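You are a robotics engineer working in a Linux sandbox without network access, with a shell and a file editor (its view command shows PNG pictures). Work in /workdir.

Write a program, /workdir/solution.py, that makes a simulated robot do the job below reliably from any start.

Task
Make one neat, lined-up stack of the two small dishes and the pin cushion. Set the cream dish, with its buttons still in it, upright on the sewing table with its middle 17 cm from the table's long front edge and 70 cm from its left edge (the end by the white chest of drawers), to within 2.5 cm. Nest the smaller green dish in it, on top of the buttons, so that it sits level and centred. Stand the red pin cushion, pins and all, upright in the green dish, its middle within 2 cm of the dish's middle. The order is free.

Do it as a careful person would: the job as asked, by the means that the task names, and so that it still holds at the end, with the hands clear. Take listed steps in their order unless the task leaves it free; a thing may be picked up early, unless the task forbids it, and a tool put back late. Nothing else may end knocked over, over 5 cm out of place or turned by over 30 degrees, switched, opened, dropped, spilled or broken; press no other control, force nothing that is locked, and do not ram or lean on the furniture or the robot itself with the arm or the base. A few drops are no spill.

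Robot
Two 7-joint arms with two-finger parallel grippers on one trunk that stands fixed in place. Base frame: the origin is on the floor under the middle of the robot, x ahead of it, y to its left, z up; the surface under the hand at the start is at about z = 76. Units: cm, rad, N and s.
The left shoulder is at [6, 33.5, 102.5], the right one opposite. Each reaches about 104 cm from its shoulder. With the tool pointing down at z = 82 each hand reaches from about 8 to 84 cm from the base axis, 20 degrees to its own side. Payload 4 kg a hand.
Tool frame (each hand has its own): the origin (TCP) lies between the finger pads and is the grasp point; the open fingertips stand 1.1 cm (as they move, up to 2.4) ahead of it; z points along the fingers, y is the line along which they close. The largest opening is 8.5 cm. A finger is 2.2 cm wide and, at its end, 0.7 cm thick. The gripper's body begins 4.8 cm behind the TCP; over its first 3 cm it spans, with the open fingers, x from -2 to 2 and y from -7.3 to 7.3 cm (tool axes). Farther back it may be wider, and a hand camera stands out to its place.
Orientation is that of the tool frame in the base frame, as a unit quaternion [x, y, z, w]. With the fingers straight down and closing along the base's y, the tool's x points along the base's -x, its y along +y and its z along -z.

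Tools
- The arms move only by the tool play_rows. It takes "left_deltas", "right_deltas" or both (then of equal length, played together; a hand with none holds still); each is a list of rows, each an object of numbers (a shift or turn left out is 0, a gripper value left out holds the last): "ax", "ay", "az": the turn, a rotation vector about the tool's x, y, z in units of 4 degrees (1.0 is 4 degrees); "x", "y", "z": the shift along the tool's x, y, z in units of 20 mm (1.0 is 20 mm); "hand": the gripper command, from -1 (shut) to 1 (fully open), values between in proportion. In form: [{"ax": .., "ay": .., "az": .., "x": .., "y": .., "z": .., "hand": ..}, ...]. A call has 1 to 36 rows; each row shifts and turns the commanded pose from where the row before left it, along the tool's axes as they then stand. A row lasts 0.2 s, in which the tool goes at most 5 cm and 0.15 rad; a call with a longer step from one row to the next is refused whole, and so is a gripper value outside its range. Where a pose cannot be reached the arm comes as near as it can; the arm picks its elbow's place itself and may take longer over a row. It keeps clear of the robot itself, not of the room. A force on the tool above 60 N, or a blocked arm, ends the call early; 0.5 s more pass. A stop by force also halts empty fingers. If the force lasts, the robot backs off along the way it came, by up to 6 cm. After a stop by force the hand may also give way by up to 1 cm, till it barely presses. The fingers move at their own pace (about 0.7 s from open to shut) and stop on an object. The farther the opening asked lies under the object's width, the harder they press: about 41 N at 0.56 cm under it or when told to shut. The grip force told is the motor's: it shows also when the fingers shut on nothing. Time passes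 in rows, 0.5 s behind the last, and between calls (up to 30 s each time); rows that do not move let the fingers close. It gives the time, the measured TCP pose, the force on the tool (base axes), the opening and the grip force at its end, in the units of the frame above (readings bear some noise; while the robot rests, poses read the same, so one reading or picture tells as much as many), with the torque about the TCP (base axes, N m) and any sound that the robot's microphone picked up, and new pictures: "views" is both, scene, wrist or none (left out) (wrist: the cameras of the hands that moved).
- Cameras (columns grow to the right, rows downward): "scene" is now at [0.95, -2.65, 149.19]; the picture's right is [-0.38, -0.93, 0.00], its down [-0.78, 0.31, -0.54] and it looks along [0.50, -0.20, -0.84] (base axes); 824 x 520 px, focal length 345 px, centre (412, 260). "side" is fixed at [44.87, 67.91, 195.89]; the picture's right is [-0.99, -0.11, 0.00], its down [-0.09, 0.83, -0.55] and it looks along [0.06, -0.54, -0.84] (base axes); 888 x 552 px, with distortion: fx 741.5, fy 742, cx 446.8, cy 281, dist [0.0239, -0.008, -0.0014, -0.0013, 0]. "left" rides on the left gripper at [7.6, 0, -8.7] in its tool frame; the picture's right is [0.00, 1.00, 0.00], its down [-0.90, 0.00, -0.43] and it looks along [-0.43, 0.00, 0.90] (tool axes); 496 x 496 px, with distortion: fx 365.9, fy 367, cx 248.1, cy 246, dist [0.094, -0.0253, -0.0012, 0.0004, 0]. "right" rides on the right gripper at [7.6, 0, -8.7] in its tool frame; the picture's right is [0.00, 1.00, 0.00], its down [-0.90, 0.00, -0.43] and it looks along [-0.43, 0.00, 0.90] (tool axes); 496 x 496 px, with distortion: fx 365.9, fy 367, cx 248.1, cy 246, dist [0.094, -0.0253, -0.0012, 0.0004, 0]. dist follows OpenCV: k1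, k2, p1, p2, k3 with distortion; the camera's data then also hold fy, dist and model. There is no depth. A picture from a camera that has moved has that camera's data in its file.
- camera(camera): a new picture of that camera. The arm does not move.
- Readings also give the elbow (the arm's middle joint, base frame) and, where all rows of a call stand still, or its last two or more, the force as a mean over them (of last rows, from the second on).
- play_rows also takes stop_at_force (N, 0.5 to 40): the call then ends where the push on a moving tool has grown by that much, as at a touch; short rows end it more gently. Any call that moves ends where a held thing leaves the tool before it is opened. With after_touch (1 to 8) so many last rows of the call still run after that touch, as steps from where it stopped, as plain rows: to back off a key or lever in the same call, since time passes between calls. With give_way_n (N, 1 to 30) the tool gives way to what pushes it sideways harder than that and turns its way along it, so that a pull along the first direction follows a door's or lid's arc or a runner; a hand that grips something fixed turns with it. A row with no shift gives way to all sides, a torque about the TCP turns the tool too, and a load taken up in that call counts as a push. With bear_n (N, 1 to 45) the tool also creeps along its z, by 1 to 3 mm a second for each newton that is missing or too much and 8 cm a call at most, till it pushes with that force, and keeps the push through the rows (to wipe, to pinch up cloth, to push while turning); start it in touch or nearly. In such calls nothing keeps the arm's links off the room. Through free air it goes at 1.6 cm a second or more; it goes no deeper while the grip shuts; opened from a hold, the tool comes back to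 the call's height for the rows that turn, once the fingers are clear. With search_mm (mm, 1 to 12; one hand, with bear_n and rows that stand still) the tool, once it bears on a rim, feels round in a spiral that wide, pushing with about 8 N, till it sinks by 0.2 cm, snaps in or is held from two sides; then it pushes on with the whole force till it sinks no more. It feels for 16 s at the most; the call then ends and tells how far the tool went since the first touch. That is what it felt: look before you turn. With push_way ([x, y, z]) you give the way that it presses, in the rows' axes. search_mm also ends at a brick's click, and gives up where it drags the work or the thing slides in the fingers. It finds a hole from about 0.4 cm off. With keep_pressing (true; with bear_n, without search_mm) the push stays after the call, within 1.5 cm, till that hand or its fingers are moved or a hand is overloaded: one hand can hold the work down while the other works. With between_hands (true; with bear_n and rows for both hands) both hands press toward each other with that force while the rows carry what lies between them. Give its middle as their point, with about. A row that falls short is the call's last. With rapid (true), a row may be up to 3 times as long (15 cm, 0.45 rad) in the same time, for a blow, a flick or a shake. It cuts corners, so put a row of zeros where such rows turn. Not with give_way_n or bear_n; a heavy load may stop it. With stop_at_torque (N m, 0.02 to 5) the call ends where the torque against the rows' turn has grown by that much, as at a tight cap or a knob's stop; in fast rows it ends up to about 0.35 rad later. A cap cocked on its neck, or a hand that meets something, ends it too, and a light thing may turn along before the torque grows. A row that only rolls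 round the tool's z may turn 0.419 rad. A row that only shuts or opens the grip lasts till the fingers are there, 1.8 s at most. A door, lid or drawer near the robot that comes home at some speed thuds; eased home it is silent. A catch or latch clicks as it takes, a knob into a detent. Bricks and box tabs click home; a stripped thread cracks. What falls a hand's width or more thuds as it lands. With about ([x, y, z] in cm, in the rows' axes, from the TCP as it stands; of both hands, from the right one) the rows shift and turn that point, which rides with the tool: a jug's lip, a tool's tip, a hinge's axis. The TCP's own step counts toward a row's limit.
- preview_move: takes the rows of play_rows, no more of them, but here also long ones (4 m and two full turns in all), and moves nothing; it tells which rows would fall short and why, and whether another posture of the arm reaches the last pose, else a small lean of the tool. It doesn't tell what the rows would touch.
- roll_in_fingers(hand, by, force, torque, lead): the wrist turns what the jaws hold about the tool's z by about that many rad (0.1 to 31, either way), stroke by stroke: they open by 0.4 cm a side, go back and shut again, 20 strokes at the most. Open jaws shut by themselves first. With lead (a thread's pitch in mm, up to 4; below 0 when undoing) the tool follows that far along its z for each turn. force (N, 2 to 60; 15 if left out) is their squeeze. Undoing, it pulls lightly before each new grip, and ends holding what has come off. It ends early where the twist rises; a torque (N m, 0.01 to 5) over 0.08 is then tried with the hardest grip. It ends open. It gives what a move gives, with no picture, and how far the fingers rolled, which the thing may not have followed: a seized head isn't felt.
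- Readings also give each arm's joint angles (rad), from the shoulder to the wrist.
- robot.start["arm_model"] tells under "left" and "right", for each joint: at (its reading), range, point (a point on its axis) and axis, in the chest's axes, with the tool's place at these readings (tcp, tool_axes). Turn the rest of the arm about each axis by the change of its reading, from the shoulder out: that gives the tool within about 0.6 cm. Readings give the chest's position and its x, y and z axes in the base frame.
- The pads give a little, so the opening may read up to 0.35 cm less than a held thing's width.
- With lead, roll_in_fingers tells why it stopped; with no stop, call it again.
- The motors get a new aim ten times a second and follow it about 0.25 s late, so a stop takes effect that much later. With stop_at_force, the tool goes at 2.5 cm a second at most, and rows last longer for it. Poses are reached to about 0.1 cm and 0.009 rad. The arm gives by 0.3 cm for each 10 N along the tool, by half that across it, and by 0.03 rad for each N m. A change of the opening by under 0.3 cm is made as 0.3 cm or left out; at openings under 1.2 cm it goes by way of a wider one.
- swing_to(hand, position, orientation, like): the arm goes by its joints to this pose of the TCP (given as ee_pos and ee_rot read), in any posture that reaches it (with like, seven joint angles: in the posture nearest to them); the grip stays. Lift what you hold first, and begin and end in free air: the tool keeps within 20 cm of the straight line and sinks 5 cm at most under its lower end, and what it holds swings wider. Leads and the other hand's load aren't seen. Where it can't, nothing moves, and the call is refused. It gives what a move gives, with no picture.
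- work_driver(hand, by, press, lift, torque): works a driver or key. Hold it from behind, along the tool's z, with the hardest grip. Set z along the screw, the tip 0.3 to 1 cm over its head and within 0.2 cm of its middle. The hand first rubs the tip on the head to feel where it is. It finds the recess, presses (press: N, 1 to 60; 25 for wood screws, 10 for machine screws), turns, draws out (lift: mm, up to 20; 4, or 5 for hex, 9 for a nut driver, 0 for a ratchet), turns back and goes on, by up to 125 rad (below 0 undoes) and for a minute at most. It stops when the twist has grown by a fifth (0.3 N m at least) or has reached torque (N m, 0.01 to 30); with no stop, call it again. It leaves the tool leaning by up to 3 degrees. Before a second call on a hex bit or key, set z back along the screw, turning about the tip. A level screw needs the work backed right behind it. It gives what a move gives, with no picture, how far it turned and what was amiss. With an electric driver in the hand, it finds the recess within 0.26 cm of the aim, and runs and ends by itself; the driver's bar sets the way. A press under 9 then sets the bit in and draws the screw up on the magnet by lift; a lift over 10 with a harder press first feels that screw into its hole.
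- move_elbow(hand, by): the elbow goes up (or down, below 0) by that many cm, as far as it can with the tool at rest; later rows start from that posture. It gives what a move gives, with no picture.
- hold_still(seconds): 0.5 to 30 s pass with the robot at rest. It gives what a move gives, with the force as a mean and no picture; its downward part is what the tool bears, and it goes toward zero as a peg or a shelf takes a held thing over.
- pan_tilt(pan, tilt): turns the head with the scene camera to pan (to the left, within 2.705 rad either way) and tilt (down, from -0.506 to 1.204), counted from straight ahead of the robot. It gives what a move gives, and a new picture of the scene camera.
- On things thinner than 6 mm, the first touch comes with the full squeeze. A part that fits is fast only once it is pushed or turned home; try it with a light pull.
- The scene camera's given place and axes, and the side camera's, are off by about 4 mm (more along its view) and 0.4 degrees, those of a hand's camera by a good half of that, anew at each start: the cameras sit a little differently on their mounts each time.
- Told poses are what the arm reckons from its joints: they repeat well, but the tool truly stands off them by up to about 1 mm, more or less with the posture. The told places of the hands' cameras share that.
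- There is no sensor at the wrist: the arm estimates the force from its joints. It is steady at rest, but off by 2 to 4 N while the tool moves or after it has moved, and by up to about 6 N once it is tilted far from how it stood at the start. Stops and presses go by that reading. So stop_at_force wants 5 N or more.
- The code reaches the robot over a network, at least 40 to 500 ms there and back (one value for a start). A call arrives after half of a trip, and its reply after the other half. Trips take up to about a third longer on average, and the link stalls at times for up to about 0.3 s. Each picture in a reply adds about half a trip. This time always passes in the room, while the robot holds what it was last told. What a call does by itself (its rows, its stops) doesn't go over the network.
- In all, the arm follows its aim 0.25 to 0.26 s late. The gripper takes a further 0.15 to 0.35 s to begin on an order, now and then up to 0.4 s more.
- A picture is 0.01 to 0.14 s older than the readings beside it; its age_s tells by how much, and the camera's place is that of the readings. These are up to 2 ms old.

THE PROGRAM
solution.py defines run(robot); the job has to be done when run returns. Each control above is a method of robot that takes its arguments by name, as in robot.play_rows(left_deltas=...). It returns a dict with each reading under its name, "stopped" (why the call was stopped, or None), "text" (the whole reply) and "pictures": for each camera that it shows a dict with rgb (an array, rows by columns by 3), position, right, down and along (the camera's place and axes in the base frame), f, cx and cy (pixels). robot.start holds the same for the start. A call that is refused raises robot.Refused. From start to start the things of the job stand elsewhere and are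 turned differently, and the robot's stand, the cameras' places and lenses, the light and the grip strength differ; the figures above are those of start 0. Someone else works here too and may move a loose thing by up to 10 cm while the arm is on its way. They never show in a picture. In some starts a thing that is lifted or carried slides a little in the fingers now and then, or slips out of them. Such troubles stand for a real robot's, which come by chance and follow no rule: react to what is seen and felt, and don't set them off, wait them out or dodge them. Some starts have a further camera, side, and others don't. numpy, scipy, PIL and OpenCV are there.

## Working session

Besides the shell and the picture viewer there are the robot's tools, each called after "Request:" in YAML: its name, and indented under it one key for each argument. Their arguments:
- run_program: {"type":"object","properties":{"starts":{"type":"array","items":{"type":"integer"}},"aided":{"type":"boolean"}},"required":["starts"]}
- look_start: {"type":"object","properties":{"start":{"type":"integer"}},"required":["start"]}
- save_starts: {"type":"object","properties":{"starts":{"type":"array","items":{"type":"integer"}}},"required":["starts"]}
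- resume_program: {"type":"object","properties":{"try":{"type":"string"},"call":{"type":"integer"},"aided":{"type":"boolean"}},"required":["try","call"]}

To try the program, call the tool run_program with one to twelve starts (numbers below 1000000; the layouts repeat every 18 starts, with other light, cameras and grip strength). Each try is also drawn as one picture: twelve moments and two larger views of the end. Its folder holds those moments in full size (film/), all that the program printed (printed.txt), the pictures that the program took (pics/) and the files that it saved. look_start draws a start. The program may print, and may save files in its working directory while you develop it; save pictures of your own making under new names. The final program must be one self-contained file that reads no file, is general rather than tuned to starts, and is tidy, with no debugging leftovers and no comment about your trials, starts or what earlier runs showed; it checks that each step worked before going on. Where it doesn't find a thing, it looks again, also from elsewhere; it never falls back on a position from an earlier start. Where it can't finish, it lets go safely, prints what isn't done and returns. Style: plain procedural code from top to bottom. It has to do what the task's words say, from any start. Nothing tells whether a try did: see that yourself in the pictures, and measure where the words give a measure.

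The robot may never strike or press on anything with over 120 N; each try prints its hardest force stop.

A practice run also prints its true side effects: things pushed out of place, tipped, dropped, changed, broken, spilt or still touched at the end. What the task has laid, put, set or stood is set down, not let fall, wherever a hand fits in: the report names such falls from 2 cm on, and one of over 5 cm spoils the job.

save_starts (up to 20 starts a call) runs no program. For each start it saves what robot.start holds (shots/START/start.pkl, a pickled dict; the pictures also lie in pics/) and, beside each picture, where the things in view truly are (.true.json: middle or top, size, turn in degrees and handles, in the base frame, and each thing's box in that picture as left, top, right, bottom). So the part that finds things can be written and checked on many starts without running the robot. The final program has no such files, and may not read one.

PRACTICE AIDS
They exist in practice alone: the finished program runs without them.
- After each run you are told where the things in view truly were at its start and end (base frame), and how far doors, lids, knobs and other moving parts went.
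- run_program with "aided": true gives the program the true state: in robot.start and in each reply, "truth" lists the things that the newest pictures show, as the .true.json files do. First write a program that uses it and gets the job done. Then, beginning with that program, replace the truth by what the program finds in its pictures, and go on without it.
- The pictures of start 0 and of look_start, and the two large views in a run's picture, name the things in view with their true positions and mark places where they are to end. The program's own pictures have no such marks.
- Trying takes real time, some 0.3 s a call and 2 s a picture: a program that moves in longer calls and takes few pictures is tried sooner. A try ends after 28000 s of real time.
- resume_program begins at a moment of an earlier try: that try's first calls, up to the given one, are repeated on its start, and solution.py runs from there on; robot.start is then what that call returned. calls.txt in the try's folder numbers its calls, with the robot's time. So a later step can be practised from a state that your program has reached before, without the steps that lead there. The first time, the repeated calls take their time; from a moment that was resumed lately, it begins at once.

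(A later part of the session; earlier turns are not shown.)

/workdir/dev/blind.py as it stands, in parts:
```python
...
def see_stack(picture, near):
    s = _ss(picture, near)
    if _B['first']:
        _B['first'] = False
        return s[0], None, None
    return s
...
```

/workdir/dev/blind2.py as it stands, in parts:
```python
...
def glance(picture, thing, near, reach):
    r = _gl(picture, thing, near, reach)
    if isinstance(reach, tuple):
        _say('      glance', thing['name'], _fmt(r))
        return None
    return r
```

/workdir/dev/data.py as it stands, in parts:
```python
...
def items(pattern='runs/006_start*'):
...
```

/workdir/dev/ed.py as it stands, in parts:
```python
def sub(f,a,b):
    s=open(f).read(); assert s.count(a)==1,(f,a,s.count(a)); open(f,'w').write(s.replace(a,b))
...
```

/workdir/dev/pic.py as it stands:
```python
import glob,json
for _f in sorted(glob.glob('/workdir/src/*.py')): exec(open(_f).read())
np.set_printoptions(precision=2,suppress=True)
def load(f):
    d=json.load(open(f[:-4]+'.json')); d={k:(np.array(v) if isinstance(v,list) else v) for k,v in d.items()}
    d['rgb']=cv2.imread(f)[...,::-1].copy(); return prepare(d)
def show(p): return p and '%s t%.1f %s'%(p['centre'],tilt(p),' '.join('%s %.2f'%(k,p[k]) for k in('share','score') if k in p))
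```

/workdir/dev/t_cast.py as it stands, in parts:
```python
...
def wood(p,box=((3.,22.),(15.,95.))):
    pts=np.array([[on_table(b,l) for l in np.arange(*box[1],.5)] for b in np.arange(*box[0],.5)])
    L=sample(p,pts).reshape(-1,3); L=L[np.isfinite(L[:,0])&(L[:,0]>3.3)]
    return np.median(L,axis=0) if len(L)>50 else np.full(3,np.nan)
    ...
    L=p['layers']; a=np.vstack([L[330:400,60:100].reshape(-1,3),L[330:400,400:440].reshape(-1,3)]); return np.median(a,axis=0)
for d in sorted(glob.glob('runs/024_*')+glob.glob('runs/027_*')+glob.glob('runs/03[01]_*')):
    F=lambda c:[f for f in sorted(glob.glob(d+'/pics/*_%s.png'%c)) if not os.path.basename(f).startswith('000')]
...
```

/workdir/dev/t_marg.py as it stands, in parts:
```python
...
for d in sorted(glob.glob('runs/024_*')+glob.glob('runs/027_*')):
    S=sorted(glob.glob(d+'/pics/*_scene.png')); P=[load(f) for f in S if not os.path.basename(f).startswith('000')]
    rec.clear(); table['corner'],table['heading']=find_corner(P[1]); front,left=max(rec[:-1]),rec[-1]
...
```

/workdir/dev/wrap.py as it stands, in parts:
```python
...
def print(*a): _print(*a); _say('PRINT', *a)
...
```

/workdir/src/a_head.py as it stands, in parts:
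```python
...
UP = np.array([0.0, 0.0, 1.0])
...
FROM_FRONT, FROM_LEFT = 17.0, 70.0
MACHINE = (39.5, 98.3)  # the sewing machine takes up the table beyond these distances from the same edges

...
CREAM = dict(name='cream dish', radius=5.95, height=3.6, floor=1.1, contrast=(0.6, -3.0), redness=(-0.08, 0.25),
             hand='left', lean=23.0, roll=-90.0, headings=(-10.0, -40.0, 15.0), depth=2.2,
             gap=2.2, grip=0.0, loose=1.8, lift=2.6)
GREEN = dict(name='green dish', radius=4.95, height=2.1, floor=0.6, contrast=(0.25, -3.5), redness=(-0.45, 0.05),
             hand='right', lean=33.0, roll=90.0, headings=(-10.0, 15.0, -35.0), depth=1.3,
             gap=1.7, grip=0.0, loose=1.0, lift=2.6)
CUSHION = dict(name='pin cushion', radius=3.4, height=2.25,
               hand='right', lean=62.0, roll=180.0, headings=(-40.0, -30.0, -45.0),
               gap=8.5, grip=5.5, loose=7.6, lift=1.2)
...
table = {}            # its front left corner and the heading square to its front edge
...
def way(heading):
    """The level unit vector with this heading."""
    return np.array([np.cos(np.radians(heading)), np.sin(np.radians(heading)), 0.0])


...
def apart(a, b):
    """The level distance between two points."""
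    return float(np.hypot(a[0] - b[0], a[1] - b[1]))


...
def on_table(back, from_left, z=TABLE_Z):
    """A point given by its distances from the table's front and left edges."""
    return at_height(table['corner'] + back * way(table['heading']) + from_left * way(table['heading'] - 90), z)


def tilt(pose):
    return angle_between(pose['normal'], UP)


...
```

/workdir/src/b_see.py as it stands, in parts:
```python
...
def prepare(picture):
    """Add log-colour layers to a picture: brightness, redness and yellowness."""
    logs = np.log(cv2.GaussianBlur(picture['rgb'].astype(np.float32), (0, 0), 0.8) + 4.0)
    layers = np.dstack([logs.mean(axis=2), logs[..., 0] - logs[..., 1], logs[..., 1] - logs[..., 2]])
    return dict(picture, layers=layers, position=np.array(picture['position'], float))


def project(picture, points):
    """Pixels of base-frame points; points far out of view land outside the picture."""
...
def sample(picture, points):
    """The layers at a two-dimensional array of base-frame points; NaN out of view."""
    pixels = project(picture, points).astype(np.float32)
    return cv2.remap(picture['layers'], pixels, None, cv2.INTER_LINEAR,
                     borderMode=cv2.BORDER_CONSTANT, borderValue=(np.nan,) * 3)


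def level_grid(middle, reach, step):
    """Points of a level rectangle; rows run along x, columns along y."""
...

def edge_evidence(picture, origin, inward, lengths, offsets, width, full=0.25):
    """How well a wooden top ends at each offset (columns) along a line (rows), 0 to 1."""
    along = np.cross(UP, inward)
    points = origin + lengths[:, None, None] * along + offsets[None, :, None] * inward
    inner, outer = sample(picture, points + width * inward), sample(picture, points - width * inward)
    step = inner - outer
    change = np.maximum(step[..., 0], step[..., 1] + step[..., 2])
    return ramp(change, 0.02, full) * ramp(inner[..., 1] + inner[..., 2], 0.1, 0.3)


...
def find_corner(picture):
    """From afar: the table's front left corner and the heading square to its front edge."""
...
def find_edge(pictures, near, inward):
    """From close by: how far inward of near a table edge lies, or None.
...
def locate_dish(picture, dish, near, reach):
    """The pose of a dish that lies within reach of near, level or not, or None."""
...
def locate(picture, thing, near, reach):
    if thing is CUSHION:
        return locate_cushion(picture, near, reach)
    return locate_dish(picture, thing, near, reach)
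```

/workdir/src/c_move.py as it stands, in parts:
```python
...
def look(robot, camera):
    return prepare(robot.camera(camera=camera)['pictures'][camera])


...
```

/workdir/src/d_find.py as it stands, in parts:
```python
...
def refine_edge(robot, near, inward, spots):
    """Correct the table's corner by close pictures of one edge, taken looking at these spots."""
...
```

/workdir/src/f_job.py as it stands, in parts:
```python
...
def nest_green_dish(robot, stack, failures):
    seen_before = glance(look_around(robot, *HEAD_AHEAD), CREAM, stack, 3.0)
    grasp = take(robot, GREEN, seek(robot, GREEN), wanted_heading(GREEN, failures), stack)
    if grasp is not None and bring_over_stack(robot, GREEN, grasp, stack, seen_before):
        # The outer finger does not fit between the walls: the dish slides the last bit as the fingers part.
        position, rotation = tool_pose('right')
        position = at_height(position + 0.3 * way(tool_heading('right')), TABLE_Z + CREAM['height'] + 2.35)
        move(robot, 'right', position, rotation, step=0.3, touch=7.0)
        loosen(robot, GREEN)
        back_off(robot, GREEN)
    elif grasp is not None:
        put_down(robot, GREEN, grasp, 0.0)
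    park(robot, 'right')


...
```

View /workdir/v/x.png

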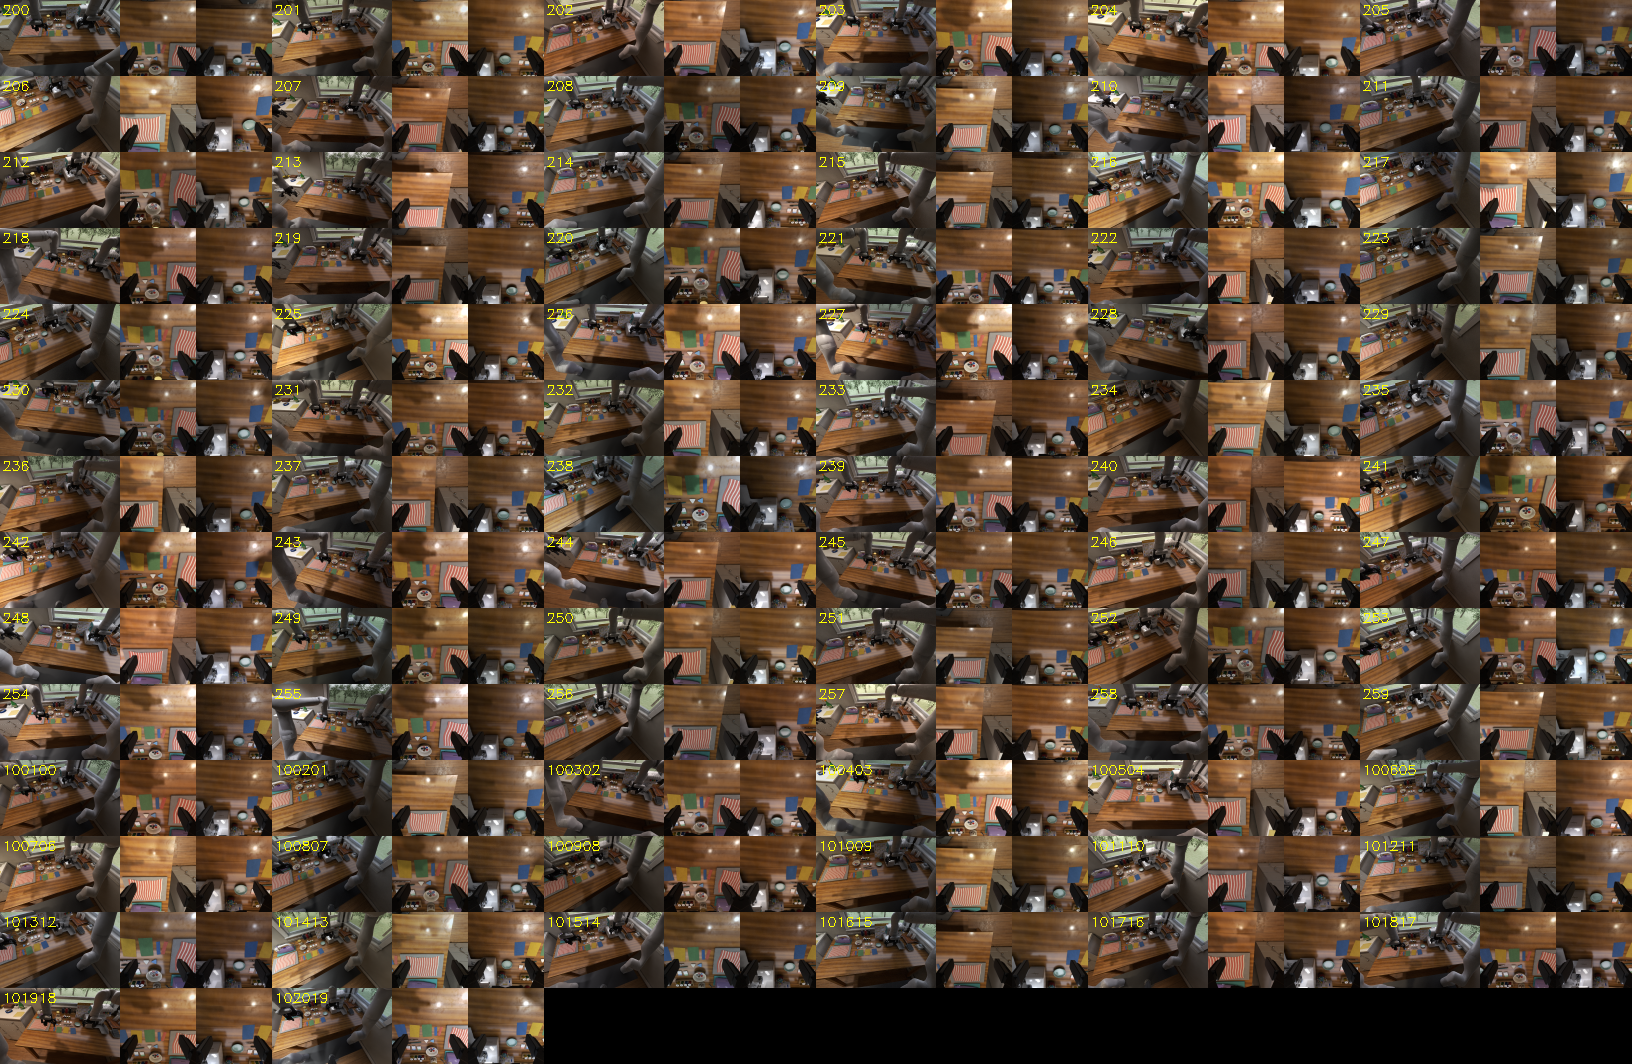

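```bash
cd /workdir
cat > dev/t_cast3.py <<'E'
exec(open('/workdir/dev/pic.py').read())
import os,pickle
R=pickle.load(open('dev/cast.pkl','rb'))
def woodpts(p):
    pts=np.array([[on_table(b,l) for l in np.arange(3.,100.,.5)] for b in np.arange(3.,24.,.5)])
    L=sample(p,pts).reshape(-1,3); return L[np.isfinite(L[:,0])]
for r in R:
    d=r['name']
    F=lambda c:[f for f in sorted(glob.glob(d+'/pics/*_%s.png'%c)) if not os.path.basename(f).startswith('000')]
    S,Lf,Rf=F('scene'),F('left'),F('right')
    table['corner'],table['heading']=find_corner(load(S[1]))
    r['P']={'scene1':woodpts(load(S[1])),'scene3':woodpts(load(S[3])),'right':woodpts(load(Rf[0]))}
    for i in range(4): r['P']['left%d'%i]=woodpts(load(Lf[i]))
pickle.dump(R,open('dev/cast.pkl','wb'))
E
python dev/t_cast3.py; cat > dev/t_cast4.py <<'E'
import pickle,numpy as np
np.set_printoptions(precision=3,suppress=True,linewidth=150)
R=pickle.load(open('dev/cast.pkl','rb'))
for k,t in [('scene1','scene cream'),('scene3','scene cream'),('right','right cream'),('right','right green')]+[('left%d'%i,'left cream') for i in range(4)]:
    for q in (50,75,90):
        a=np.array([np.percentile(r['P'][k],q,axis=0) for r in R]); b=np.array([r[t] for r in R]); ok=np.isfinite(b[:,0]); a,b=a[ok],b[ok]
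        print(k,t,q,'n',min(len(r['P'][k]) for r in R),'med',np.median(a,0)[1:],'resid',np.std(b-a,0)[1:],'resid.8',np.std(b-.8*a,0)[1:],np.ptp(b-.8*a,axis=0)[1:])
E
python dev/t_cast4.py
```

```text
scene1 scene cream 50 n 8148 med [0.384 0.509] resid [0.015 0.034] resid.8 [0.009 0.029] [0.045 0.113]
scene1 scene cream 75 n 8148 med [0.415 0.58 ] resid [0.015 0.039] resid.8 [0.01  0.034] [0.045 0.122]
scene1 scene cream 90 n 8148 med [0.442 0.634] resid [0.017 0.041] resid.8 [0.011 0.035] [0.056 0.13 ]
scene3 scene cream 50 n 8145 med [0.385 0.502] resid [0.016 0.036] resid.8 [0.01  0.031] [0.048 0.121]
scene3 scene cream 75 n 8145 med [0.414 0.575] resid [0.016 0.04 ] resid.8 [0.01  0.034] [0.048 0.124]
scene3 scene cream 90 n 8145 med [0.44  0.629] resid [0.018 0.042] resid.8 [0.012 0.036] [0.055 0.13 ]
right right cream 50 n 3404 med [0.385 0.491] resid [0.015 0.034] resid.8 [0.013 0.03 ] [0.047 0.113]
right right cream 75 n 3404 med [0.421 0.581] resid [0.014 0.025] resid.8 [0.011 0.022] [0.042 0.098]
right right cream 90 n 3404 med [0.441 0.673] resid [0.015 0.026] resid.8 [0.011 0.018] [0.043 0.084]
right right green 50 n 3404 med [0.386 0.489] resid [0.014 0.029] resid.8 [0.015 0.025] [0.058 0.102]
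right right green 75 n 3404 med [0.421 0.58 ] resid [0.012 0.022] resid.8 [0.013 0.018] [0.05  0.076]
right right green 90 n 3404 med [0.445 0.677] resid [0.013 0.029] resid.8 [0.012 0.02 ] [0.051 0.094]
left0 left cream 50 n 1722 med [0.305 0.366] resid [0.039 0.064] resid.8 [0.034 0.056] [0.126 0.204]
left0 left cream 75 n 1722 med [0.347 0.441] resid [0.034 0.058] resid.8 [0.03  0.051] [0.107 0.193]
left0 left cream 90 n 1722 med [0.367 0.497] resid [0.032 0.056] resid.8 [0.028 0.05 ] [0.103 0.19 ]
left1 left cream 50 n 2394 med [0.313 0.389] resid [0.035 0.061] resid.8 [0.03  0.053] [0.109 0.195]
left1 left cream 75 n 2394 med [0.353 0.454] resid [0.031 0.058] resid.8 [0.027 0.051] [0.102 0.186]
left1 left cream 90 n 2394 med [0.38  0.516] resid [0.028 0.054] resid.8 [0.025 0.048] [0.096 0.179]
left2 left cream 50 n 4825 med [0.361 0.46 ] resid [0.03  0.061] resid.8 [0.026 0.053] [0.097 0.221]
left2 left cream 75 n 4825 med [0.387 0.536] resid [0.027 0.054] resid.8 [0.024 0.047] [0.086 0.195]
left2 left cream 90 n 4825 med [0.41  0.599] resid [0.023 0.044] resid.8 [0.02  0.039] [0.071 0.168]
left3 left cream 50 n 4788 med [0.365 0.464] resid [0.027 0.057] resid.8 [0.024 0.05 ] [0.087 0.201]
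left3 left cream 75 n 4788 med [0.392 0.539] resid [0.024 0.051] resid.8 [0.022 0.046] [0.08 0.18]
left3 left cream 90 n 4788 med [0.413 0.596] resid [0.022 0.046] resid.8 [0.02  0.042] [0.071 0.159]
```

```bash
cd /workdir; python - <<'E'
exec(open('dev/ed.py').read())
import inspect
print(open('dev/ed.py').read())
E
grep -n "def look(" -A3 src/*.py; grep -n "def ramp" -A4 src/*.py; grep -n "def find_goal" -A18 src/*.py; grep -n "left_lying = " -B3 src/*.py; cat dev/wrap.py; cat mk.sh
```

```text
def sub(f,a,b):
    s=open(f).read(); assert s.count(a)==1,(f,a,s.count(a)); open(f,'w').write(s.replace(a,b))
def between(f,a,b,new):
    s=open(f).read(); i=s.index(a); j=s.index(b,i+1) if b else len(s); open(f,'w').write(s[:i]+new+s[j:])

src/c_move.py:84:def look(robot, camera):
src/c_move.py-85-    return prepare(robot.camera(camera=camera)['pictures'][camera])
src/c_move.py-86-
src/c_move.py-87-
src/b_see.py:42:def ramp(value, low, high):
src/b_see.py-43-    """0 at low, 1 at high, level beyond both."""
src/b_see.py-44-    return np.nan_to_num(np.clip((value - low) / (high - low), 0.0, 1.0))
src/b_see.py-45-
src/b_see.py-46-
src/d_find.py:15:def find_goal(robot):
src/d_find.py-16-    """Measure the table's edges: roughly with the head's camera, then closely with a hand's."""
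src/d_find.py-17-    for pan, down in ((0.45, 0.95), (0.25, 1.05), (0.7, 0.85), (0.0, 0.9)):
src/d_find.py-18-        found = find_corner(look_around(robot, pan, down))
src/d_find.py-19-        if found is not None:
src/d_find.py-20-            break
src/d_find.py-21-    else:
src/d_find.py-22-        raise RuntimeError("the table's edges were not found")
src/d_find.py-23-    table['corner'], table['heading'] = found
src/d_find.py-24-    inward, rightward = way(table['heading']), way(table['heading'] - 90.0)
src/d_find.py-25-    refine_edge(robot, on_table(14.0, 0.0), rightward, [on_table(14.0, along) for along in (4.0, 12.0)])
src/d_find.py-26-    # The floor is wooden too: the front edge shows best against the robot's own grey foot.
src/d_find.py-27-    middle = -table['corner'] @ rightward
src/d_find.py-28-    refine_edge(robot, on_table(0.0, middle), inward, [on_table(back, middle - 13.0) for back in (15.0, 8.0)])
src/d_find.py-29-    park(robot, 'left')
src/d_find.py-30-    return on_table(FROM_FRONT, FROM_LEFT)
src/d_find.py-31-
src/d_find.py-32-
src/d_find.py-33-def glance(picture, thing, near, reach):
src/a_head.py-55-
src/a_head.py-56-readings = {}         # the robot's latest
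src/a_head.py-57-table = {}            # its front left corner and the heading square to its front edge
src/a_head.py:58:left_lying = {}       # by name, the likely pose of a thing that had to be let go on the way


# ---- development trace
import sys as _sys, traceback as _tb, pickle as _pk
_T = open('trace.txt', 'w'); _LOG = []
def _fmt(v):
    if isinstance(v, dict): return '{' + ' '.join('%s=%s' % (k, _fmt(x)) for k, x in v.items() if k in ('centre', 'normal', 'share', 'score')) + '}' if 'centre' in v else v.get('name', 'dict')
    if isinstance(v, (tuple, list)): return '(' + ', '.join(_fmt(x) for x in v) + ')'
    if isinstance(v, np.ndarray): return '[' + ' '.join('%.2f' % x for x in v.ravel()) + ']'
    if isinstance(v, (float, np.floating)): return '%.2f' % v
    return str(v)
def _say(*a): _T.write(' '.join(map(str, a)) + '\n'); _T.flush()
def _who(): return '>'.join(f.name for f in _tb.extract_stack() if f.name in globals() and f.name[0] != '_' and f.name not in ('run', 'keep', 'try_step', 'move', 'shift', 'look', 'withdraw'))
class _Proxy:
    def __init__(s, robot): s._r = robot; s.start = robot.start; s.Refused = robot.Refused; s.n = 0
    def __getattr__(s, name):
        def _call(**k):
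            try: r = getattr(s._r, name)(**k)
            except s.Refused as e:
                _say('REFUSED', name, _who(), e); raise
            s.n += 1
            if name == 'camera':
                _LOG.append(('%d %s' % (s.n, _who()), r)); _say(s.n, 'pic#%d' % (len(_LOG) - 1), k['camera'], *[('T:%s %s t%s' % (t['name'], t['centre'], t['tilt'])) for t in r.get('truth', []) if t['name'] in ('button dish', 'pin dish', 'pin cushion')])
            elif name != 'pan_tilt':
                h = k.get('hand') or ('left' if 'left_deltas' in k else 'right')
                _say(s.n, r['clock'], _who(), h[0], r[h + '_ee_pos'], 'F', r[h + '_contact_force'], 'gap', r[h + '_finger_gap'], r[h + '_gripper_force'], 'q', [round(x, 1) for x in r[h + '_joint angles']], str(r['stopped'] or '')[:90])
            return r
        return _call
def _spy(name):
    f = globals()[name]
    def _g(*a, **k):
        r = f(*a, **k)
        if name == 'best_offset':
            if len(a[1]) == 140: _say('      best_offset', _fmt(r))
        elif name != 'move': _say('     ', name, '->', _fmt(r))
        elif not r: _say('      NOT ARRIVED, wanted', _fmt(a[2]))
        return r
    globals()[name] = _g
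for _n in 'move best_offset find_corner find_edge find_goal seek locate_dish locate_cushion measure_slide choose_heading see_stack steps_left close_fingers'.split():
    if _n in globals(): _spy(_n)
_run, _print = run, print
def print(*a): _print(*a); _say('PRINT', *a)
def run(robot):
    try: _run(_Proxy(robot))
    except Exception: _say(_tb.format_exc()); _print(_tb.format_exc()[-600:])
    _pk.dump([('start', robot.start)] + _LOG, open('log.pkl', 'wb'))
#!/bin/sh
# ./mk.sh [extra dev files]  -> solution.py
cat src/*.py "$@" > solution.py && python -m py_compile solution.py && rm -rf __pycache__ && wc -l solution.py
```

```bash
cd /workdir; python - <<'E'
exec(open('dev/ed.py').read())
sub('src/a_head.py',"left_lying = {}       # by name","casts = {}            # by camera, how far its layers are off\nleft_lying = {}       # by name")
sub('src/a_head.py',"MACHINE = (39.5, 98.3)","WOOD = (0.43, 0.63)   # the redness and yellowness of the top where it does not shine\nMACHINE = (39.5, 98.3)")
sub('src/b_see.py','''def edge_evidence(''','''def colour_cast(picture):
    """How far a camera's layers are off, judged by the bare front of the table. Its saturation explains the rest."""
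    colours = sample(picture, level_grid(on_table(13.0, 60.0), (10.0, 40.0), 0.5))[..., 1:].reshape(-1, 2)
    return np.float32(np.r_[0.0, 0.8 * (np.nanpercentile(colours, 90, axis=0) - WOOD)])


def edge_evidence(''')
sub('src/c_move.py','''def look(robot, camera):
    return prepare(robot.camera(camera=camera)['pictures'][camera])
''','''def look(robot, camera):
    """Take a picture. Once the table is found, each camera's first picture of it sets its white balance."""
    picture = prepare(robot.camera(camera=camera)['pictures'][camera])
    if table and camera not in casts:
        casts[camera] = colour_cast(picture)
    return dict(picture, layers=picture['layers'] - casts.get(camera, 0.0))
''')
sub('src/d_find.py','''    refine_edge(robot, on_table(14.0, 0.0), rightward, [on_table(14.0, along) for along in (4.0, 12.0)])
    # The floor''','''    # The floor''')
sub('src/d_find.py','''(15.0, 8.0)])
    park''','''(15.0, 8.0)])
    refine_edge(robot, on_table(14.0, 0.0), rightward, [on_table(14.0, along) for along in (12.0, 4.0)])
    park''')
E
./mk.sh; awk 'length>120' solution.py
cat > dev/t_cast5.py <<'E'
exec(open('/workdir/dev/pic.py').read())
import os,pickle
R=pickle.load(open('dev/cast.pkl','rb')); out={}
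for r in R:
    d=r['name']
    F=lambda c:[f for f in sorted(glob.glob(d+'/pics/*_%s.png'%c)) if not os.path.basename(f).startswith('000')]
    S,Lf,Rf=F('scene'),F('left'),F('right')
    table['corner'],table['heading']=find_corner(load(S[1]))
    c=dict(scene=colour_cast(load(S[3])),left=colour_cast(load(Lf[2])),right=colour_cast(load(Rf[0])))
    for k in ('scene cream','scene green','left cream','right cream','right green'): out.setdefault(k,[]).append(r[k]-c[k.split()[0]])
    if '5076' in d:
        p=load(Lf[4]); p['layers']=p['layers']-c['left']; print(c, show(locate_dish(p,CREAM,np.array([76,19,79.6]),12.)))
np.set_printoptions(precision=3)
for k,a in out.items(): a=np.array(a)[:,1:]; print('%-14s'%k,'med',np.nanmedian(a,0),'sd',np.nanstd(a,0),'min',np.nanmin(a,0),'max',np.nanmax(a,0))
E
python dev/t_cast5.py
```

```text
1154 solution.py
{'scene': array([ 0.  , -0.01, -0.06], dtype=float32), 'left': array([ 0.  , -0.22, -0.16], dtype=float32), 'right': array([ 0.  , -0.02,  0.02], dtype=float32)} [76.05 18.97 79.67] t1.1 share 1.00
scene cream    med [0.087 0.127] sd [0.01 0.03] min [0.062 0.052] max [0.106 0.176]
scene green    med [-0.086  0.079] sd [0.018 0.031] min [-0.122 -0.009] max [-0.049  0.123]
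left cream     med [0.088 0.127] sd [0.019 0.038] min [0.062 0.054] max [0.13  0.223]
right cream    med [0.063 0.064] sd [0.011 0.018] min [0.041 0.014] max [0.085 0.098]
right green    med [-0.175  0.02 ] sd [0.012 0.02 ] min [-0.203 -0.042] max [-0.153  0.054]
```

```bash
cd /workdir; cat > dev/t_rank.py <<'E'
exec(open('/workdir/dev/pic.py').read())
import os
rows=[]
dirs=[r for r in glob.glob('shots/*') if int(os.path.basename(r))>=200]+glob.glob('runs/024_*')+glob.glob('runs/027_*')+glob.glob('runs/03[01]_*')
for d in dirs:
    for cam in ('scene','left','right'):
        p=load(d+'/pics/000_%s.png'%cam); L=p['layers']; rgb=p['rgb'].astype(np.float32)
        g=level_grid(np.array([48.,0,76.]),(14.,60.),.5); S=sample(p,g).reshape(-1,3); S=S[np.isfinite(S[:,0])]
        S=S[S[:,0]>3.7]
        if len(S)<200: continue
        gray=rgb.mean(2); hp=gray-cv2.medianBlur(gray,3)
        noise=np.sqrt(np.mean(np.sort((cv2.Laplacian(gray,-1)**2).ravel())[:gray.size//2]))
        e1=np.hypot(*np.gradient(cv2.GaussianBlur(gray,(0,0),.5))); e2=np.hypot(*np.gradient(cv2.GaussianBlur(gray,(0,0),2.)))
        sharp=np.percentile(e1,99.5)/np.percentile(e2,99.5)
        rows.append((d.replace('shots/','').replace('runs/',''),cam,np.percentile(S[:,0],40),np.percentile(S[:,1],80),np.percentile(S[:,2],70),noise,sharp,(rgb.max(2)>=254).mean()))
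for i,n in enumerate(['bright','red','yellow','noise','sharp','clip']):
    for cam in ('scene','left','right'):
        r=sorted([x for x in rows if x[1]==cam],key=lambda x:x[2+i])
        print(n,cam,'med %.2f'%r[len(r)//2][2+i],'| low',' '.join('%s:%.2f'%(x[0].split('start')[-1],x[2+i]) for x in r[:3]),'| high',' '.join('%s:%.2f'%(x[0].split('start')[-1],x[2+i]) for x in r[-3:]))
E
python dev/t_rank.py
```

```text
bright scene med 4.31 | low 34:4.04 100908:4.04 250:4.11 | high 101413:4.59 38:4.63 57:4.72
bright left med 4.45 | low 34:4.10 208:4.16 67:4.22 | high 100706:4.83 38:4.86 217:4.95
bright right med 4.22 | low 71:4.00 258:4.01 2073:4.01 | high 57:4.43 38:4.48 240:4.50
red scene med 0.42 | low 55:0.25 238:0.29 66:0.34 | high 39:0.51 202:0.52 32:0.53
red left med 0.43 | low 5076:0.15 238:0.32 101514:0.33 | high 101110:0.53 54:0.54 32:0.55
red right med 0.42 | low 238:0.31 253:0.32 54:0.33 | high 61:0.51 100706:0.51 67:0.54
yellow scene med 0.55 | low 55:0.40 238:0.42 68:0.45 | high 101918:0.66 70:0.66 39:0.67
yellow left med 0.54 | low 5076:0.33 101110:0.40 54:0.40 | high 100100:0.65 249:0.66 67:0.70
yellow right med 0.56 | low 238:0.36 255:0.39 254:0.40 | high 40:0.71 44:0.74 67:0.76
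noise scene med 1.85 | low 54:1.11 100302:1.13 249:1.20 | high 101615:3.52 215:3.56 64:3.77
noise left med 1.70 | low 249:0.85 258:0.88 37:0.90 | high 61:2.96 1072:3.04 30:3.17
noise right med 1.50 | low 100605:0.81 232:0.83 244:0.85 | high 215:2.80 61:2.82 57:2.83
sharp scene med 2.77 | low 235:2.25 44:2.25 100807:2.27 | high 229:3.37 100605:3.42 47:3.68
sharp left med 2.04 | low 248:1.65 228:1.67 57:1.68 | high 49:2.46 102019:2.47 36:2.61
sharp right med 1.88 | low 222:1.49 101312:1.51 39:1.55 | high 256:2.37 220:2.47 40:2.51
clip scene med 0.00 | low 100302:0.00 234:0.00 101817:0.00 | high 66:0.02 227:0.02 57:0.05
clip left med 0.00 | low 248:0.00 101615:0.00 251:0.00 | high 227:0.03 217:0.04 225:0.04
clip right med 0.00 | low 256:0.00 101514:0.00 101312:0.00 | high 253:0.01 240:0.02 38:0.04
```

```bash
cd /workdir; cat > dev/t_harsh.py <<'E'
"""perception on recorded runs with spoilt pictures: python dev/t_harsh.py MODE..."""
exec(open('/workdir/dev/pic.py').read())
import os,sys,collections
rng=np.random.default_rng(0)
def spoil(rgb,mode):
    x=rgb.astype(np.float32)
    G=dict(plain=(1,1,1),cyan=(.78,1,1.15),warm=(1.22,1,.8),green=(.85,1,.8),magenta=(1.17,1,1.2),bright=(1.45,)*3,dark=(.55,)*3)
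    if mode in G: x=x*np.float32(G[mode])
    if mode=='blur': x=cv2.GaussianBlur(x,(0,0),1.3)
    if mode=='grain': x=x+rng.normal(0,6,x.shape)
    if mode=='pale': m=x.mean(2,keepdims=True); x=m+.75*(x-m)
    if mode=='vivid': m=x.mean(2,keepdims=True); x=m+1.3*(x-m)
    return np.clip(x+.5,0,255).astype(np.uint8)
def is_survey(f):
    j=json.load(open(f[:-4]+'.json')); return abs(j['along'][2]+.903)<.01 and j['position'][2]>105 and abs(j['right'][2])<.02
runs=[d for d in sorted(glob.glob('runs/03[01]_*')) if len(open(d+'/printed.txt').read().splitlines())==1]
for mode in sys.argv[1:]:
  C=collections.Counter(); M=collections.defaultdict(list)
  for d in runs:
    F=lambda c:[f for f in sorted(glob.glob(d+'/pics/*_%s.png'%c)) if not os.path.basename(f).startswith('000')]
    S,Lf,Rf=F('scene'),F('left'),F('right'); casts.clear()
    def P(f,m=mode):
        p=load(f)
        if m is None: return p
        p=prepare(dict(p,rgb=spoil(p['rgb'],m))); cam=f[:-4].split('_')[-1]
        return dict(p,layers=p['layers']-casts.get(cam,0.))
    def check(tag,a,b,tol):
        if a is None: return
        if b is None or apart(a['centre'],b['centre'])>tol or (abs(tilt(a)-tilt(b))>3): C[tag]+=1; print('  ',mode,d[5:],tag,show(a),'|',show(b))
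        else: M[tag].append(b.get('share',b.get('score')))
    ref=find_corner(P(S[1],None)); got=find_corner(P(S[1]))
    if got is None or apart(ref[0],got[0])>1.5: C['corner']+=1; print('  ',mode,d,'corner',ref,got)
    table['corner'],table['heading']=ref
    for cam,f in (('scene',S[3]),('left',Lf[2]),('right',Rf[0])): casts[cam]=colour_cast(P(f))
    mid=-table['corner']@way(table['heading']-90)
    for fs,near,inw in ((Lf[:2],on_table(14.,0.),way(table['heading']-90)),(Lf[2:4],on_table(0.,mid),way(table['heading']))):
        a,b=find_edge([P(f,None) for f in fs],near,inw),find_edge([P(f) for f in fs],near,inw)
        if a is not None and (b is None or abs(a-b)>.4): C['edge']+=1; print('  ',mode,d,'edge',a,b)
    W=(on_table(38.,70.),(34.,50.)); seen={}
    for T in (CREAM,GREEN,CUSHION):
        seen[T['name']]=a=glance(P(S[3],None),T,*W); check('glance '+T['name'],a,glance(P(S[3]),T,*W),1.)
    sv=[i for i,f in enumerate(Rf) if is_survey(f)]
    for T,fs in ((CREAM,Lf[4:7]),(GREEN,Rf[sv[1]+1:sv[1]+4]),(CUSHION,Rf[sv[2]+1:sv[2]+4])):
        for f in fs:
            near=seen[T['name']]['centre']; check('near '+T['name'],locate(P(f,None),T,near,12.),locate(P(f),T,near,12.),.4)
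    goal=on_table(17.,70.,79.6)
    for n,i in enumerate(sv[1:4]):
        A,B=see_stack(P(Rf[i],None),goal),see_stack(P(Rf[i]),goal)
        for T,a,b in zip(('cream','green','cushion'),A,B):
            check('survey%d %s'%(n,T),a,b,.5)
            if a is None and b is not None: C['false '+T]+=1; print('  ',mode,d,'false',T,show(b))
  print(mode,len(runs),'runs; failures',dict(C)); print('   min:',' '.join('%s %.2f;'%(k.replace(' dish','').replace('pin ',''),min(v)) for k,v in M.items()),flush=True)
E
(OMP_NUM_THREADS=1 python dev/t_harsh.py plain cyan warm green magenta pale > v/h1.txt 2>&1 &  OMP_NUM_THREADS=1 python dev/t_harsh.py bright dark blur grain vivid > v/h2.txt 2>&1; wait); cat v/h1.txt v/h2.txt | cut -c1-330 | head -120
```

```text
   plain 030_start57 glance pin cushion [ 92.26 -28.34  78.25] t0.0  | [ 90.26 -27.54  78.25] t0.0 
   plain 030_start60 glance pin cushion [ 92.17 -29.26  78.25] t0.0  | [ 90.42 -28.41  78.25] t0.0 
   plain 030_start61 glance pin cushion [ 79.18 -17.73  78.25] t0.0  | [ 81.33 -18.33  78.25] t0.0 
   plain 031_start1072 glance pin cushion [ 85.76 -28.46  78.25] t0.0  | [ 87.56 -29.06  78.25] t0.0 
   plain 031_start68 glance pin cushion [ 81.85 -29.12  78.25] t0.0  | [ 80.1  -28.52  78.25] t0.0 
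plain 19 runs; failures {'glance pin cushion': 5}
Traceback (most recent call last):
  File "/workdir/dev/t_harsh.py", line 52, in <module>
    print(mode,len(runs),'runs; failures',dict(C)); print('   min:',' '.join('%s %.2f;'%(k.replace(' dish','').replace('pin ',''),min(v)) for k,v in M.items()),flush=True)
                                                                    ~~~~~~~~^^^^^^^^^^^^^^^^^^^^^^^^^^^^^^^^^^^^^^^^^^^^^^^^^^^^^^^^^^^^^^^^^^^^^^^^^^^^^^^^^^^
  File "/workdir/dev/t_harsh.py", line 52, in <genexpr>
    print(mode,len(runs),'runs; failures',dict(C)); print('   min:',' '.join('%s %.2f;'%(k.replace(' dish','').replace('pin ',''),min(v)) for k,v in M.items()),flush=True)
                                                                                                                                  ~~~^^^
TypeError: '<' not supported between instances of 'NoneType' and 'NoneType'
   bright 030_start57 glance pin cushion [ 92.26 -28.34  78.25] t0.0  | [ 90.26 -27.54  78.25] t0.0 
   bright 030_start60 glance pin cushion [ 92.17 -29.26  78.25] t0.0  | [ 90.42 -28.41  78.25] t0.0 
   bright 030_start61 glance pin cushion [ 79.18 -17.73  78.25] t0.0  | [ 81.28 -18.33  78.25] t0.0 
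   bright runs/030_start61 false green [36.2   3.81 81.44] t37.4 share 0.65
   bright 031_start68 glance pin cushion [ 81.85 -29.12  78.25] t0.0  | [ 80.1  -28.52  78.25] t0.0 
bright 19 runs; failures {'glance pin cushion': 4, 'false green': 1}
Traceback (most recent call last):
  File "/workdir/dev/t_harsh.py", line 52, in <module>
    print(mode,len(runs),'runs; failures',dict(C)); print('   min:',' '.join('%s %.2f;'%(k.replace(' dish','').replace('pin ',''),min(v)) for k,v in M.items()),flush=True)
                                                                    ~~~~~~~~^^^^^^^^^^^^^^^^^^^^^^^^^^^^^^^^^^^^^^^^^^^^^^^^^^^^^^^^^^^^^^^^^^^^^^^^^^^^^^^^^^^
  File "/workdir/dev/t_harsh.py", line 52, in <genexpr>
    print(mode,len(runs),'runs; failures',dict(C)); print('   min:',' '.join('%s %.2f;'%(k.replace(' dish','').replace('pin ',''),min(v)) for k,v in M.items()),flush=True)
                                                                                                                                  ~~~^^^
TypeError: '<' not supported between instances of 'NoneType' and 'NoneType'
```

```bash
cd /workdir; sed -i "s/else: M\[tag\].append(b.get('share',b.get('score')))/else: M[tag].append(b.get('share',b.get('score',9)))/; s/glance(P(S\[3\]),T,\*W),1.)/glance(P(S[3]),T,*W),3. if T is CUSHION else 1.)/" dev/t_harsh.py; (OMP_NUM_THREADS=1 python dev/t_harsh.py plain cyan warm green magenta pale > v/h1.txt 2>&1 &  OMP_NUM_THREADS=1 python dev/t_harsh.py bright dark blur grain vivid > v/h2.txt 2>&1; wait); cat v/h1.txt v/h2.txt | cut -c1-330 | head -120
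```

```text
Still running in the background as job /tmp/bash_jobs.1000/5a08a253ccee (pid 9432).
```

```bash
cd /workdir; cat v/h1.txt v/h2.txt | cut -c1-330 | head -120; ls /tmp/bash_jobs.1000/5a08a253ccee
```

```text
plain 19 runs; failures {}
   min: glance cream 0.79; glance green 0.79; glance cushion 9.00; near cream 0.88; near green 0.72; near cushion 0.51; survey0 cream 1.00; survey1 cream 1.00; survey1 green 1.00; survey2 cream 0.89; survey2 green 0.82; survey2 cushion 0.38;
   cyan runs/030_start55 corner (array([20.85, 69.12, 76.  ]), np.float64(0.0)) (array([16.5 , 69.06, 76.  ]), np.float64(-0.5))
   cyan runs/030_start62 corner (array([21.71, 74.87, 76.  ]), np.float64(0.0)) (array([16.88, 74.75, 76.  ]), np.float64(0.0))
   cyan runs/030_start62 false green [36.28  3.8  81.57] t26.3 share 0.68
   cyan 031_start2073 survey2 cream [47.68 -5.33 80.11] t0.6 share 0.89 | None
   cyan 031_start2073 survey2 green [47.56 -5.34 79.55] t0.9 share 0.93 | None
   cyan 031_start2073 survey2 cushion [47.84 -4.58 79.95] t0.0 score 0.40 | None
cyan 19 runs; failures {'corner': 2, 'false green': 1, 'survey2 cream': 1, 'survey2 green': 1, 'survey2 cushion': 1}
   min: glance cream 0.75; glance green 0.81; glance cushion 9.00; near cream 0.88; near green 0.78; near cushion 0.52; survey0 cream 1.00; survey1 cream 1.00; survey1 green 1.00; survey2 cream 0.89; survey2 green 0.81; survey2 cushion 0.34;
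   warm runs/031_start66 false green [41.47 -6.73 80.86] t30.8 share 0.67
warm 19 runs; failures {'false green': 1}
   min: glance cream 0.78; glance green 0.79; glance cushion 9.00; near cream 0.88; near green 0.74; near cushion 0.49; survey0 cream 1.00; survey1 cream 1.00; survey1 green 0.99; survey2 cream 0.89; survey2 green 0.81; survey2 cushion 0.41;
   green 030_start56 near green dish [ 82.29 -25.88  77.86] t1.5 share 0.76 | [ 82.66 -26.04  77.79] t1.9 share 0.86
   green runs/030_start62 false green [36.32  4.17 81.19] t23.6 share 0.65
green 19 runs; failures {'near green dish': 1, 'false green': 1}
   min: glance cream 0.81; glance green 0.76; glance cushion 9.00; near cream 0.88; near green 0.76; near cushion 0.50; survey0 cream 1.00; survey1 cream 1.00; survey1 green 1.00; survey2 cream 0.89; survey2 green 0.83; survey2 cushion 0.35;
   magenta runs/031_start66 false green [41.53 -6.7  80.9 ] t28.4 share 0.68
magenta 19 runs; failures {'false green': 1}
   min: glance cream 0.76; glance green 0.78; glance cushion 9.00; near cream 0.88; near green 0.72; near cushion 0.51; survey0 cream 1.00; survey1 cream 1.00; survey1 green 0.99; survey2 cream 0.89; survey2 green 0.82; survey2 cushion 0.41;
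   pale 030_start58 glance pin cushion [ 81.83 -24.04  78.25] t0.0  | None
   pale 030_start61 glance pin cushion [ 79.18 -17.73  78.25] t0.0  | None
   pale 031_start1072 glance pin cushion [ 85.76 -28.46  78.25] t0.0  | None
   pale 031_start70 glance pin cushion [ 85.38 -22.61  78.25] t0.0  | None
pale 19 runs; failures {'glance pin cushion': 4}
   min: glance cream 0.78; glance green 0.82; glance cushion 9.00; near cream 0.88; near green 0.71; near cushion 0.41; survey0 cream 1.00; survey1 cream 1.00; survey1 green 1.00; survey2 cream 0.89; survey2 green 0.82; survey2 cushion 0.37;
   bright runs/030_start61 false green [36.2   3.81 81.44] t37.4 share 0.65
bright 19 runs; failures {'false green': 1}
   min: glance cream 0.81; glance green 0.78; glance cushion 9.00; near cream 0.88; near green 0.75; near cushion 0.52; survey0 cream 1.00; survey1 cream 1.00; survey1 green 1.00; survey2 cream 0.78; survey2 green 0.83; survey2 cushion 0.38;
dark 19 runs; failures {}
   min: glance cream 0.81; glance green 0.83; glance cushion 9.00; near cream 0.88; near green 0.72; near cushion 0.50; survey0 cream 1.00; survey1 cream 1.00; survey1 green 1.00; survey2 cream 0.89; survey2 green 0.81; survey2 cushion 0.38;
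   blur 030_start58 glance pin cushion [ 81.83 -24.04  78.25] t0.0  | None
   blur 031_start2073 glance cream dish [86.28 14.61 79.6 ] t0.0 share 0.82 | None
blur 19 runs; failures {'glance pin cushion': 1, 'glance cream dish': 1}
   min: glance cream 0.65; glance green 0.85; glance cushion 9.00; near cream 0.89; near green 0.75; near cushion 0.51; survey0 cream 1.00; survey1 cream 0.99; survey1 green 1.00; survey2 cream 0.88; survey2 green 0.81; survey2 cushion 0.36;
   grain runs/030_start54 false green [36.07  0.23 83.01] t17.2 share 0.72
   grain runs/030_start55 false green [36.46 -1.14 81.64] t25.9 share 0.69
   grain runs/030_start56 false green [46.1  -4.84 82.04] t17.5 share 0.67
   grain runs/030_start58 false green [36.31 -0.62 80.95] t24.0 share 0.67
   grain runs/030_start62 false green [35.88  4.1  81.13] t24.6 share 0.68
   grain 030_start62 survey2 green [37.31  4.84 79.43] t0.3 share 0.86 | [36.06  4.55 83.5 ] t10.2 share 0.74
   grain runs/031_start1072 false green [40.65 -4.55 81.49] t21.2 share 0.68
   grain runs/031_start2073 false green [46.06 -4.81 82.22] t19.5 share 0.71
   grain runs/031_start3074 false green [36.59 -6.22 80.68] t38.6 share 0.69
   grain 031_start6077 survey2 green [42.36 -0.05 79.22] t1.5 share 0.82 | None
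   grain runs/031_start66 false green [41.23 -6.04 81.55] t22.1 share 0.71
   grain runs/031_start71 false green [45.84 -0.09 82.13] t19.3 share 0.69
grain 19 runs; failures {'false green': 10, 'survey2 green': 2}
   min: glance cream 0.78; glance green 0.86; glance cushion 9.00; near cream 0.86; near green 0.67; near cushion 0.45; survey0 cream 0.99; survey1 cream 1.00; survey1 green 0.83; survey2 cream 0.88; survey2 green 0.61; survey2 cushion 0.36;
   vivid 030_start56 near green dish [ 82.29 -25.88  77.86] t1.5 share 0.76 | None
   vivid 030_start56 survey0 cream [48.28 -5.09 79.64] t0.6 share 1.00 | None
   vivid 030_start56 survey1 cream [48.33 -5.2  79.65] t0.6 share 1.00 | None
   vivid 030_start56 survey1 green [48.6  -5.16 79.03] t0.3 share 1.00 | None
   vivid 030_start56 survey2 cream [48.3  -5.19 79.68] t0.6 share 0.90 | None
   vivid 030_start56 survey2 green [48.57 -5.14 79.1 ] t2.0 share 0.89 | None
   vivid 030_start56 survey2 cushion [48.7  -5.04 79.95] t0.0 score 0.45 | None
   vivid 030_start58 near green dish [ 67.04 -21.2   78.48] t1.0 share 1.00 | [ 66.66 -20.97  78.96] t0.3 share 0.94
   vivid 030_start58 survey0 cream [37.76  0.08 80.02] t0.5 share 1.00 | None
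   vivid 030_start58 survey1 cream [37.8   0.17 80.01] t0.4 share 1.00 | None
   vivid 030_start58 survey1 green [37.97  0.24 79.41] t0.5 share 1.00 | None
   vivid 030_start58 survey2 cream [37.81  0.15 80.08] t0.6 share 0.94 | None
   vivid 030_start58 survey2 green [37.86  0.09 79.42] t0.5 share 0.86 | None
   vivid 030_start58 survey2 cushion [38.06  0.66 79.95] t0.0 score 0.49 | None
   vivid 030_start61 survey0 cream [37.84  4.68 79.88] t0.7 share 1.00 | None
   vivid 030_start61 survey1 cream [37.71  4.71 79.88] t0.6 share 1.00 | None
   vivid 030_start61 survey1 green [37.99  4.72 79.28] t0.2 share 1.00 | None
   vivid 030_start61 survey2 cream [37.72  4.7  79.95] t0.5 share 0.97 | None
   vivid 030_start61 survey2 green [37.69  4.68 79.45] t0.5 share 0.89 | None
   vivid 030_start61 survey2 cushion [37.62  4.81 79.95] t0.0 score 0.47 | None
   vivid 030_start62 near green dish [ 67.67 -10.89  78.29] t1.3 share 0.88 | [ 67.34 -10.64  78.61] t0.3 share 0.79
   vivid 030_start62 survey0 cream [37.45  4.74 80.15] t0.9 share 1.00 | None
   vivid 030_start62 survey1 cream [37.45  4.98 80.11] t0.8 share 1.00 | None
   vivid 030_start62 survey1 green [37.51  4.74 79.45] t0.1 share 1.00 | None
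   vivid 030_start62 survey2 cream [37.41  4.95 80.14] t1.1 share 0.97 | None
   vivid 030_start62 survey2 green [37.31  4.84 79.43] t0.3 share 0.86 | None
   vivid 030_start62 survey2 cushion [37.42  5.06 79.95] t0.0 score 0.40 | None
   vivid 030_start63 survey2 cream [43.41 -0.17 80.1 ] t0.7 share 0.92 | None
   vivid 030_start63 survey2 green [43.67 -0.22 79.54] t0.8 share 0.92 | None
   vivid 030_start63 survey2 cushion [44.41 -0.32 79.95] t0.0 score 0.44 | None
   vivid 031_start3074 survey0 cream [38.06 -5.16 79.63] t0.9 share 1.00 | None
   vivid 031_start3074 survey1 cream [38.07 -4.99 79.66] t0.9 share 1.00 | None
   vivid 031_start3074 survey1 green [38.05 -4.87 79.03] t0.8 share 1.00 | None
   vivid 031_start3074 survey2 cream [38.06 -4.98 79.65] t0.9 share 0.92 | None
   vivid 031_start3074 survey2 green [38.15 -5.14 78.93] t0.6 share 0.82 | None
   vivid 031_start3074 survey2 cushion [38.57 -4.33 79.95] t0.0 score 0.43 | None
   vivid 031_start71 survey0 cream [48.1  -0.36 80.11] t1.1 share 1.00 | None
   vivid 031_start71 survey1 cream [48.12 -0.33 80.07] t1.0 share 1.00 | None
   vivid 031_start71 survey1 green [48.19 -0.24 79.52] t0.3 share 1.00 | None
   vivid 031_start71 survey2 cream [48.1  -0.33 80.12] t0.7 share 0.92 | None
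   vivid 031_start71 survey2 green [48.15 -0.19 79.62] t1.1 share 0.90 | None
   vivid 031_start71 survey2 cushion [48.6  -0.08 79.95] t0.0 score 0.43 | None
vivid 19 runs; failures {'near green dish': 3, 'survey0 cream': 6, 'survey1 cream': 6, 'survey1 green': 6, 'survey2 cream': 7, 'survey2 green': 7, 'survey2 cushion': 7}
   min: glance cream 0.82; glance green 0.78; glance cushion 9.00; near cream 0.88; near green 0.76; near cushion 0.50; survey0 cream 1.00; survey1 cream 0.97; survey1 green 0.99; survey2 cream 0.88; survey2 green 0.83; survey2 cushion 0.31;
pid
rc
stderr
stdout
waiter
```

```bash
cd /workdir; cat > dev/t_x.py <<'E'
exec(open('/workdir/dev/pic.py').read())
import os
import matplotlib; matplotlib.use('Agg'); import matplotlib.pyplot as plt
fig,ax=plt.subplots(2,2,figsize=(15,9))
for row,d in enumerate(['runs/030_start55','runs/030_start62']):
    S=[f for f in sorted(glob.glob(d+'/pics/*_scene.png')) if not os.path.basename(f).startswith('000')]
    p=load(S[1]); q=prepare(dict(p,rgb=np.uint8(np.clip(p['rgb']*np.float32((.78,1,1.15)),0,255))))
    offs=np.arange(10.,50.,.2); L=np.arange(-20.,50.,1.)
    for pic in (p,q): ax[row,1].plot(offs,edge_evidence(pic,UP*76,way(0.),L,offs,.2,.8).mean(0))
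    ax[row,0].imshow(q['rgb'])
    for x in (16.6,21.):
        px=project(p,np.array([[x,-20,76],[x,50,76.]])); ax[row,0].plot(*px.T,lw=.5)
plt.tight_layout(); plt.savefig('v/x.png',dpi=90)
E
python dev/t_x.py
```

```text
Traceback (most recent call last):
  File "/workdir/dev/t_x.py", line 3, in <module>
    import matplotlib; matplotlib.use('Agg'); import matplotlib.pyplot as plt
    ^^^^^^^^^^^^^^^^^
ModuleNotFoundError: No module named 'matplotlib'
```

View /workdir/v/x.png

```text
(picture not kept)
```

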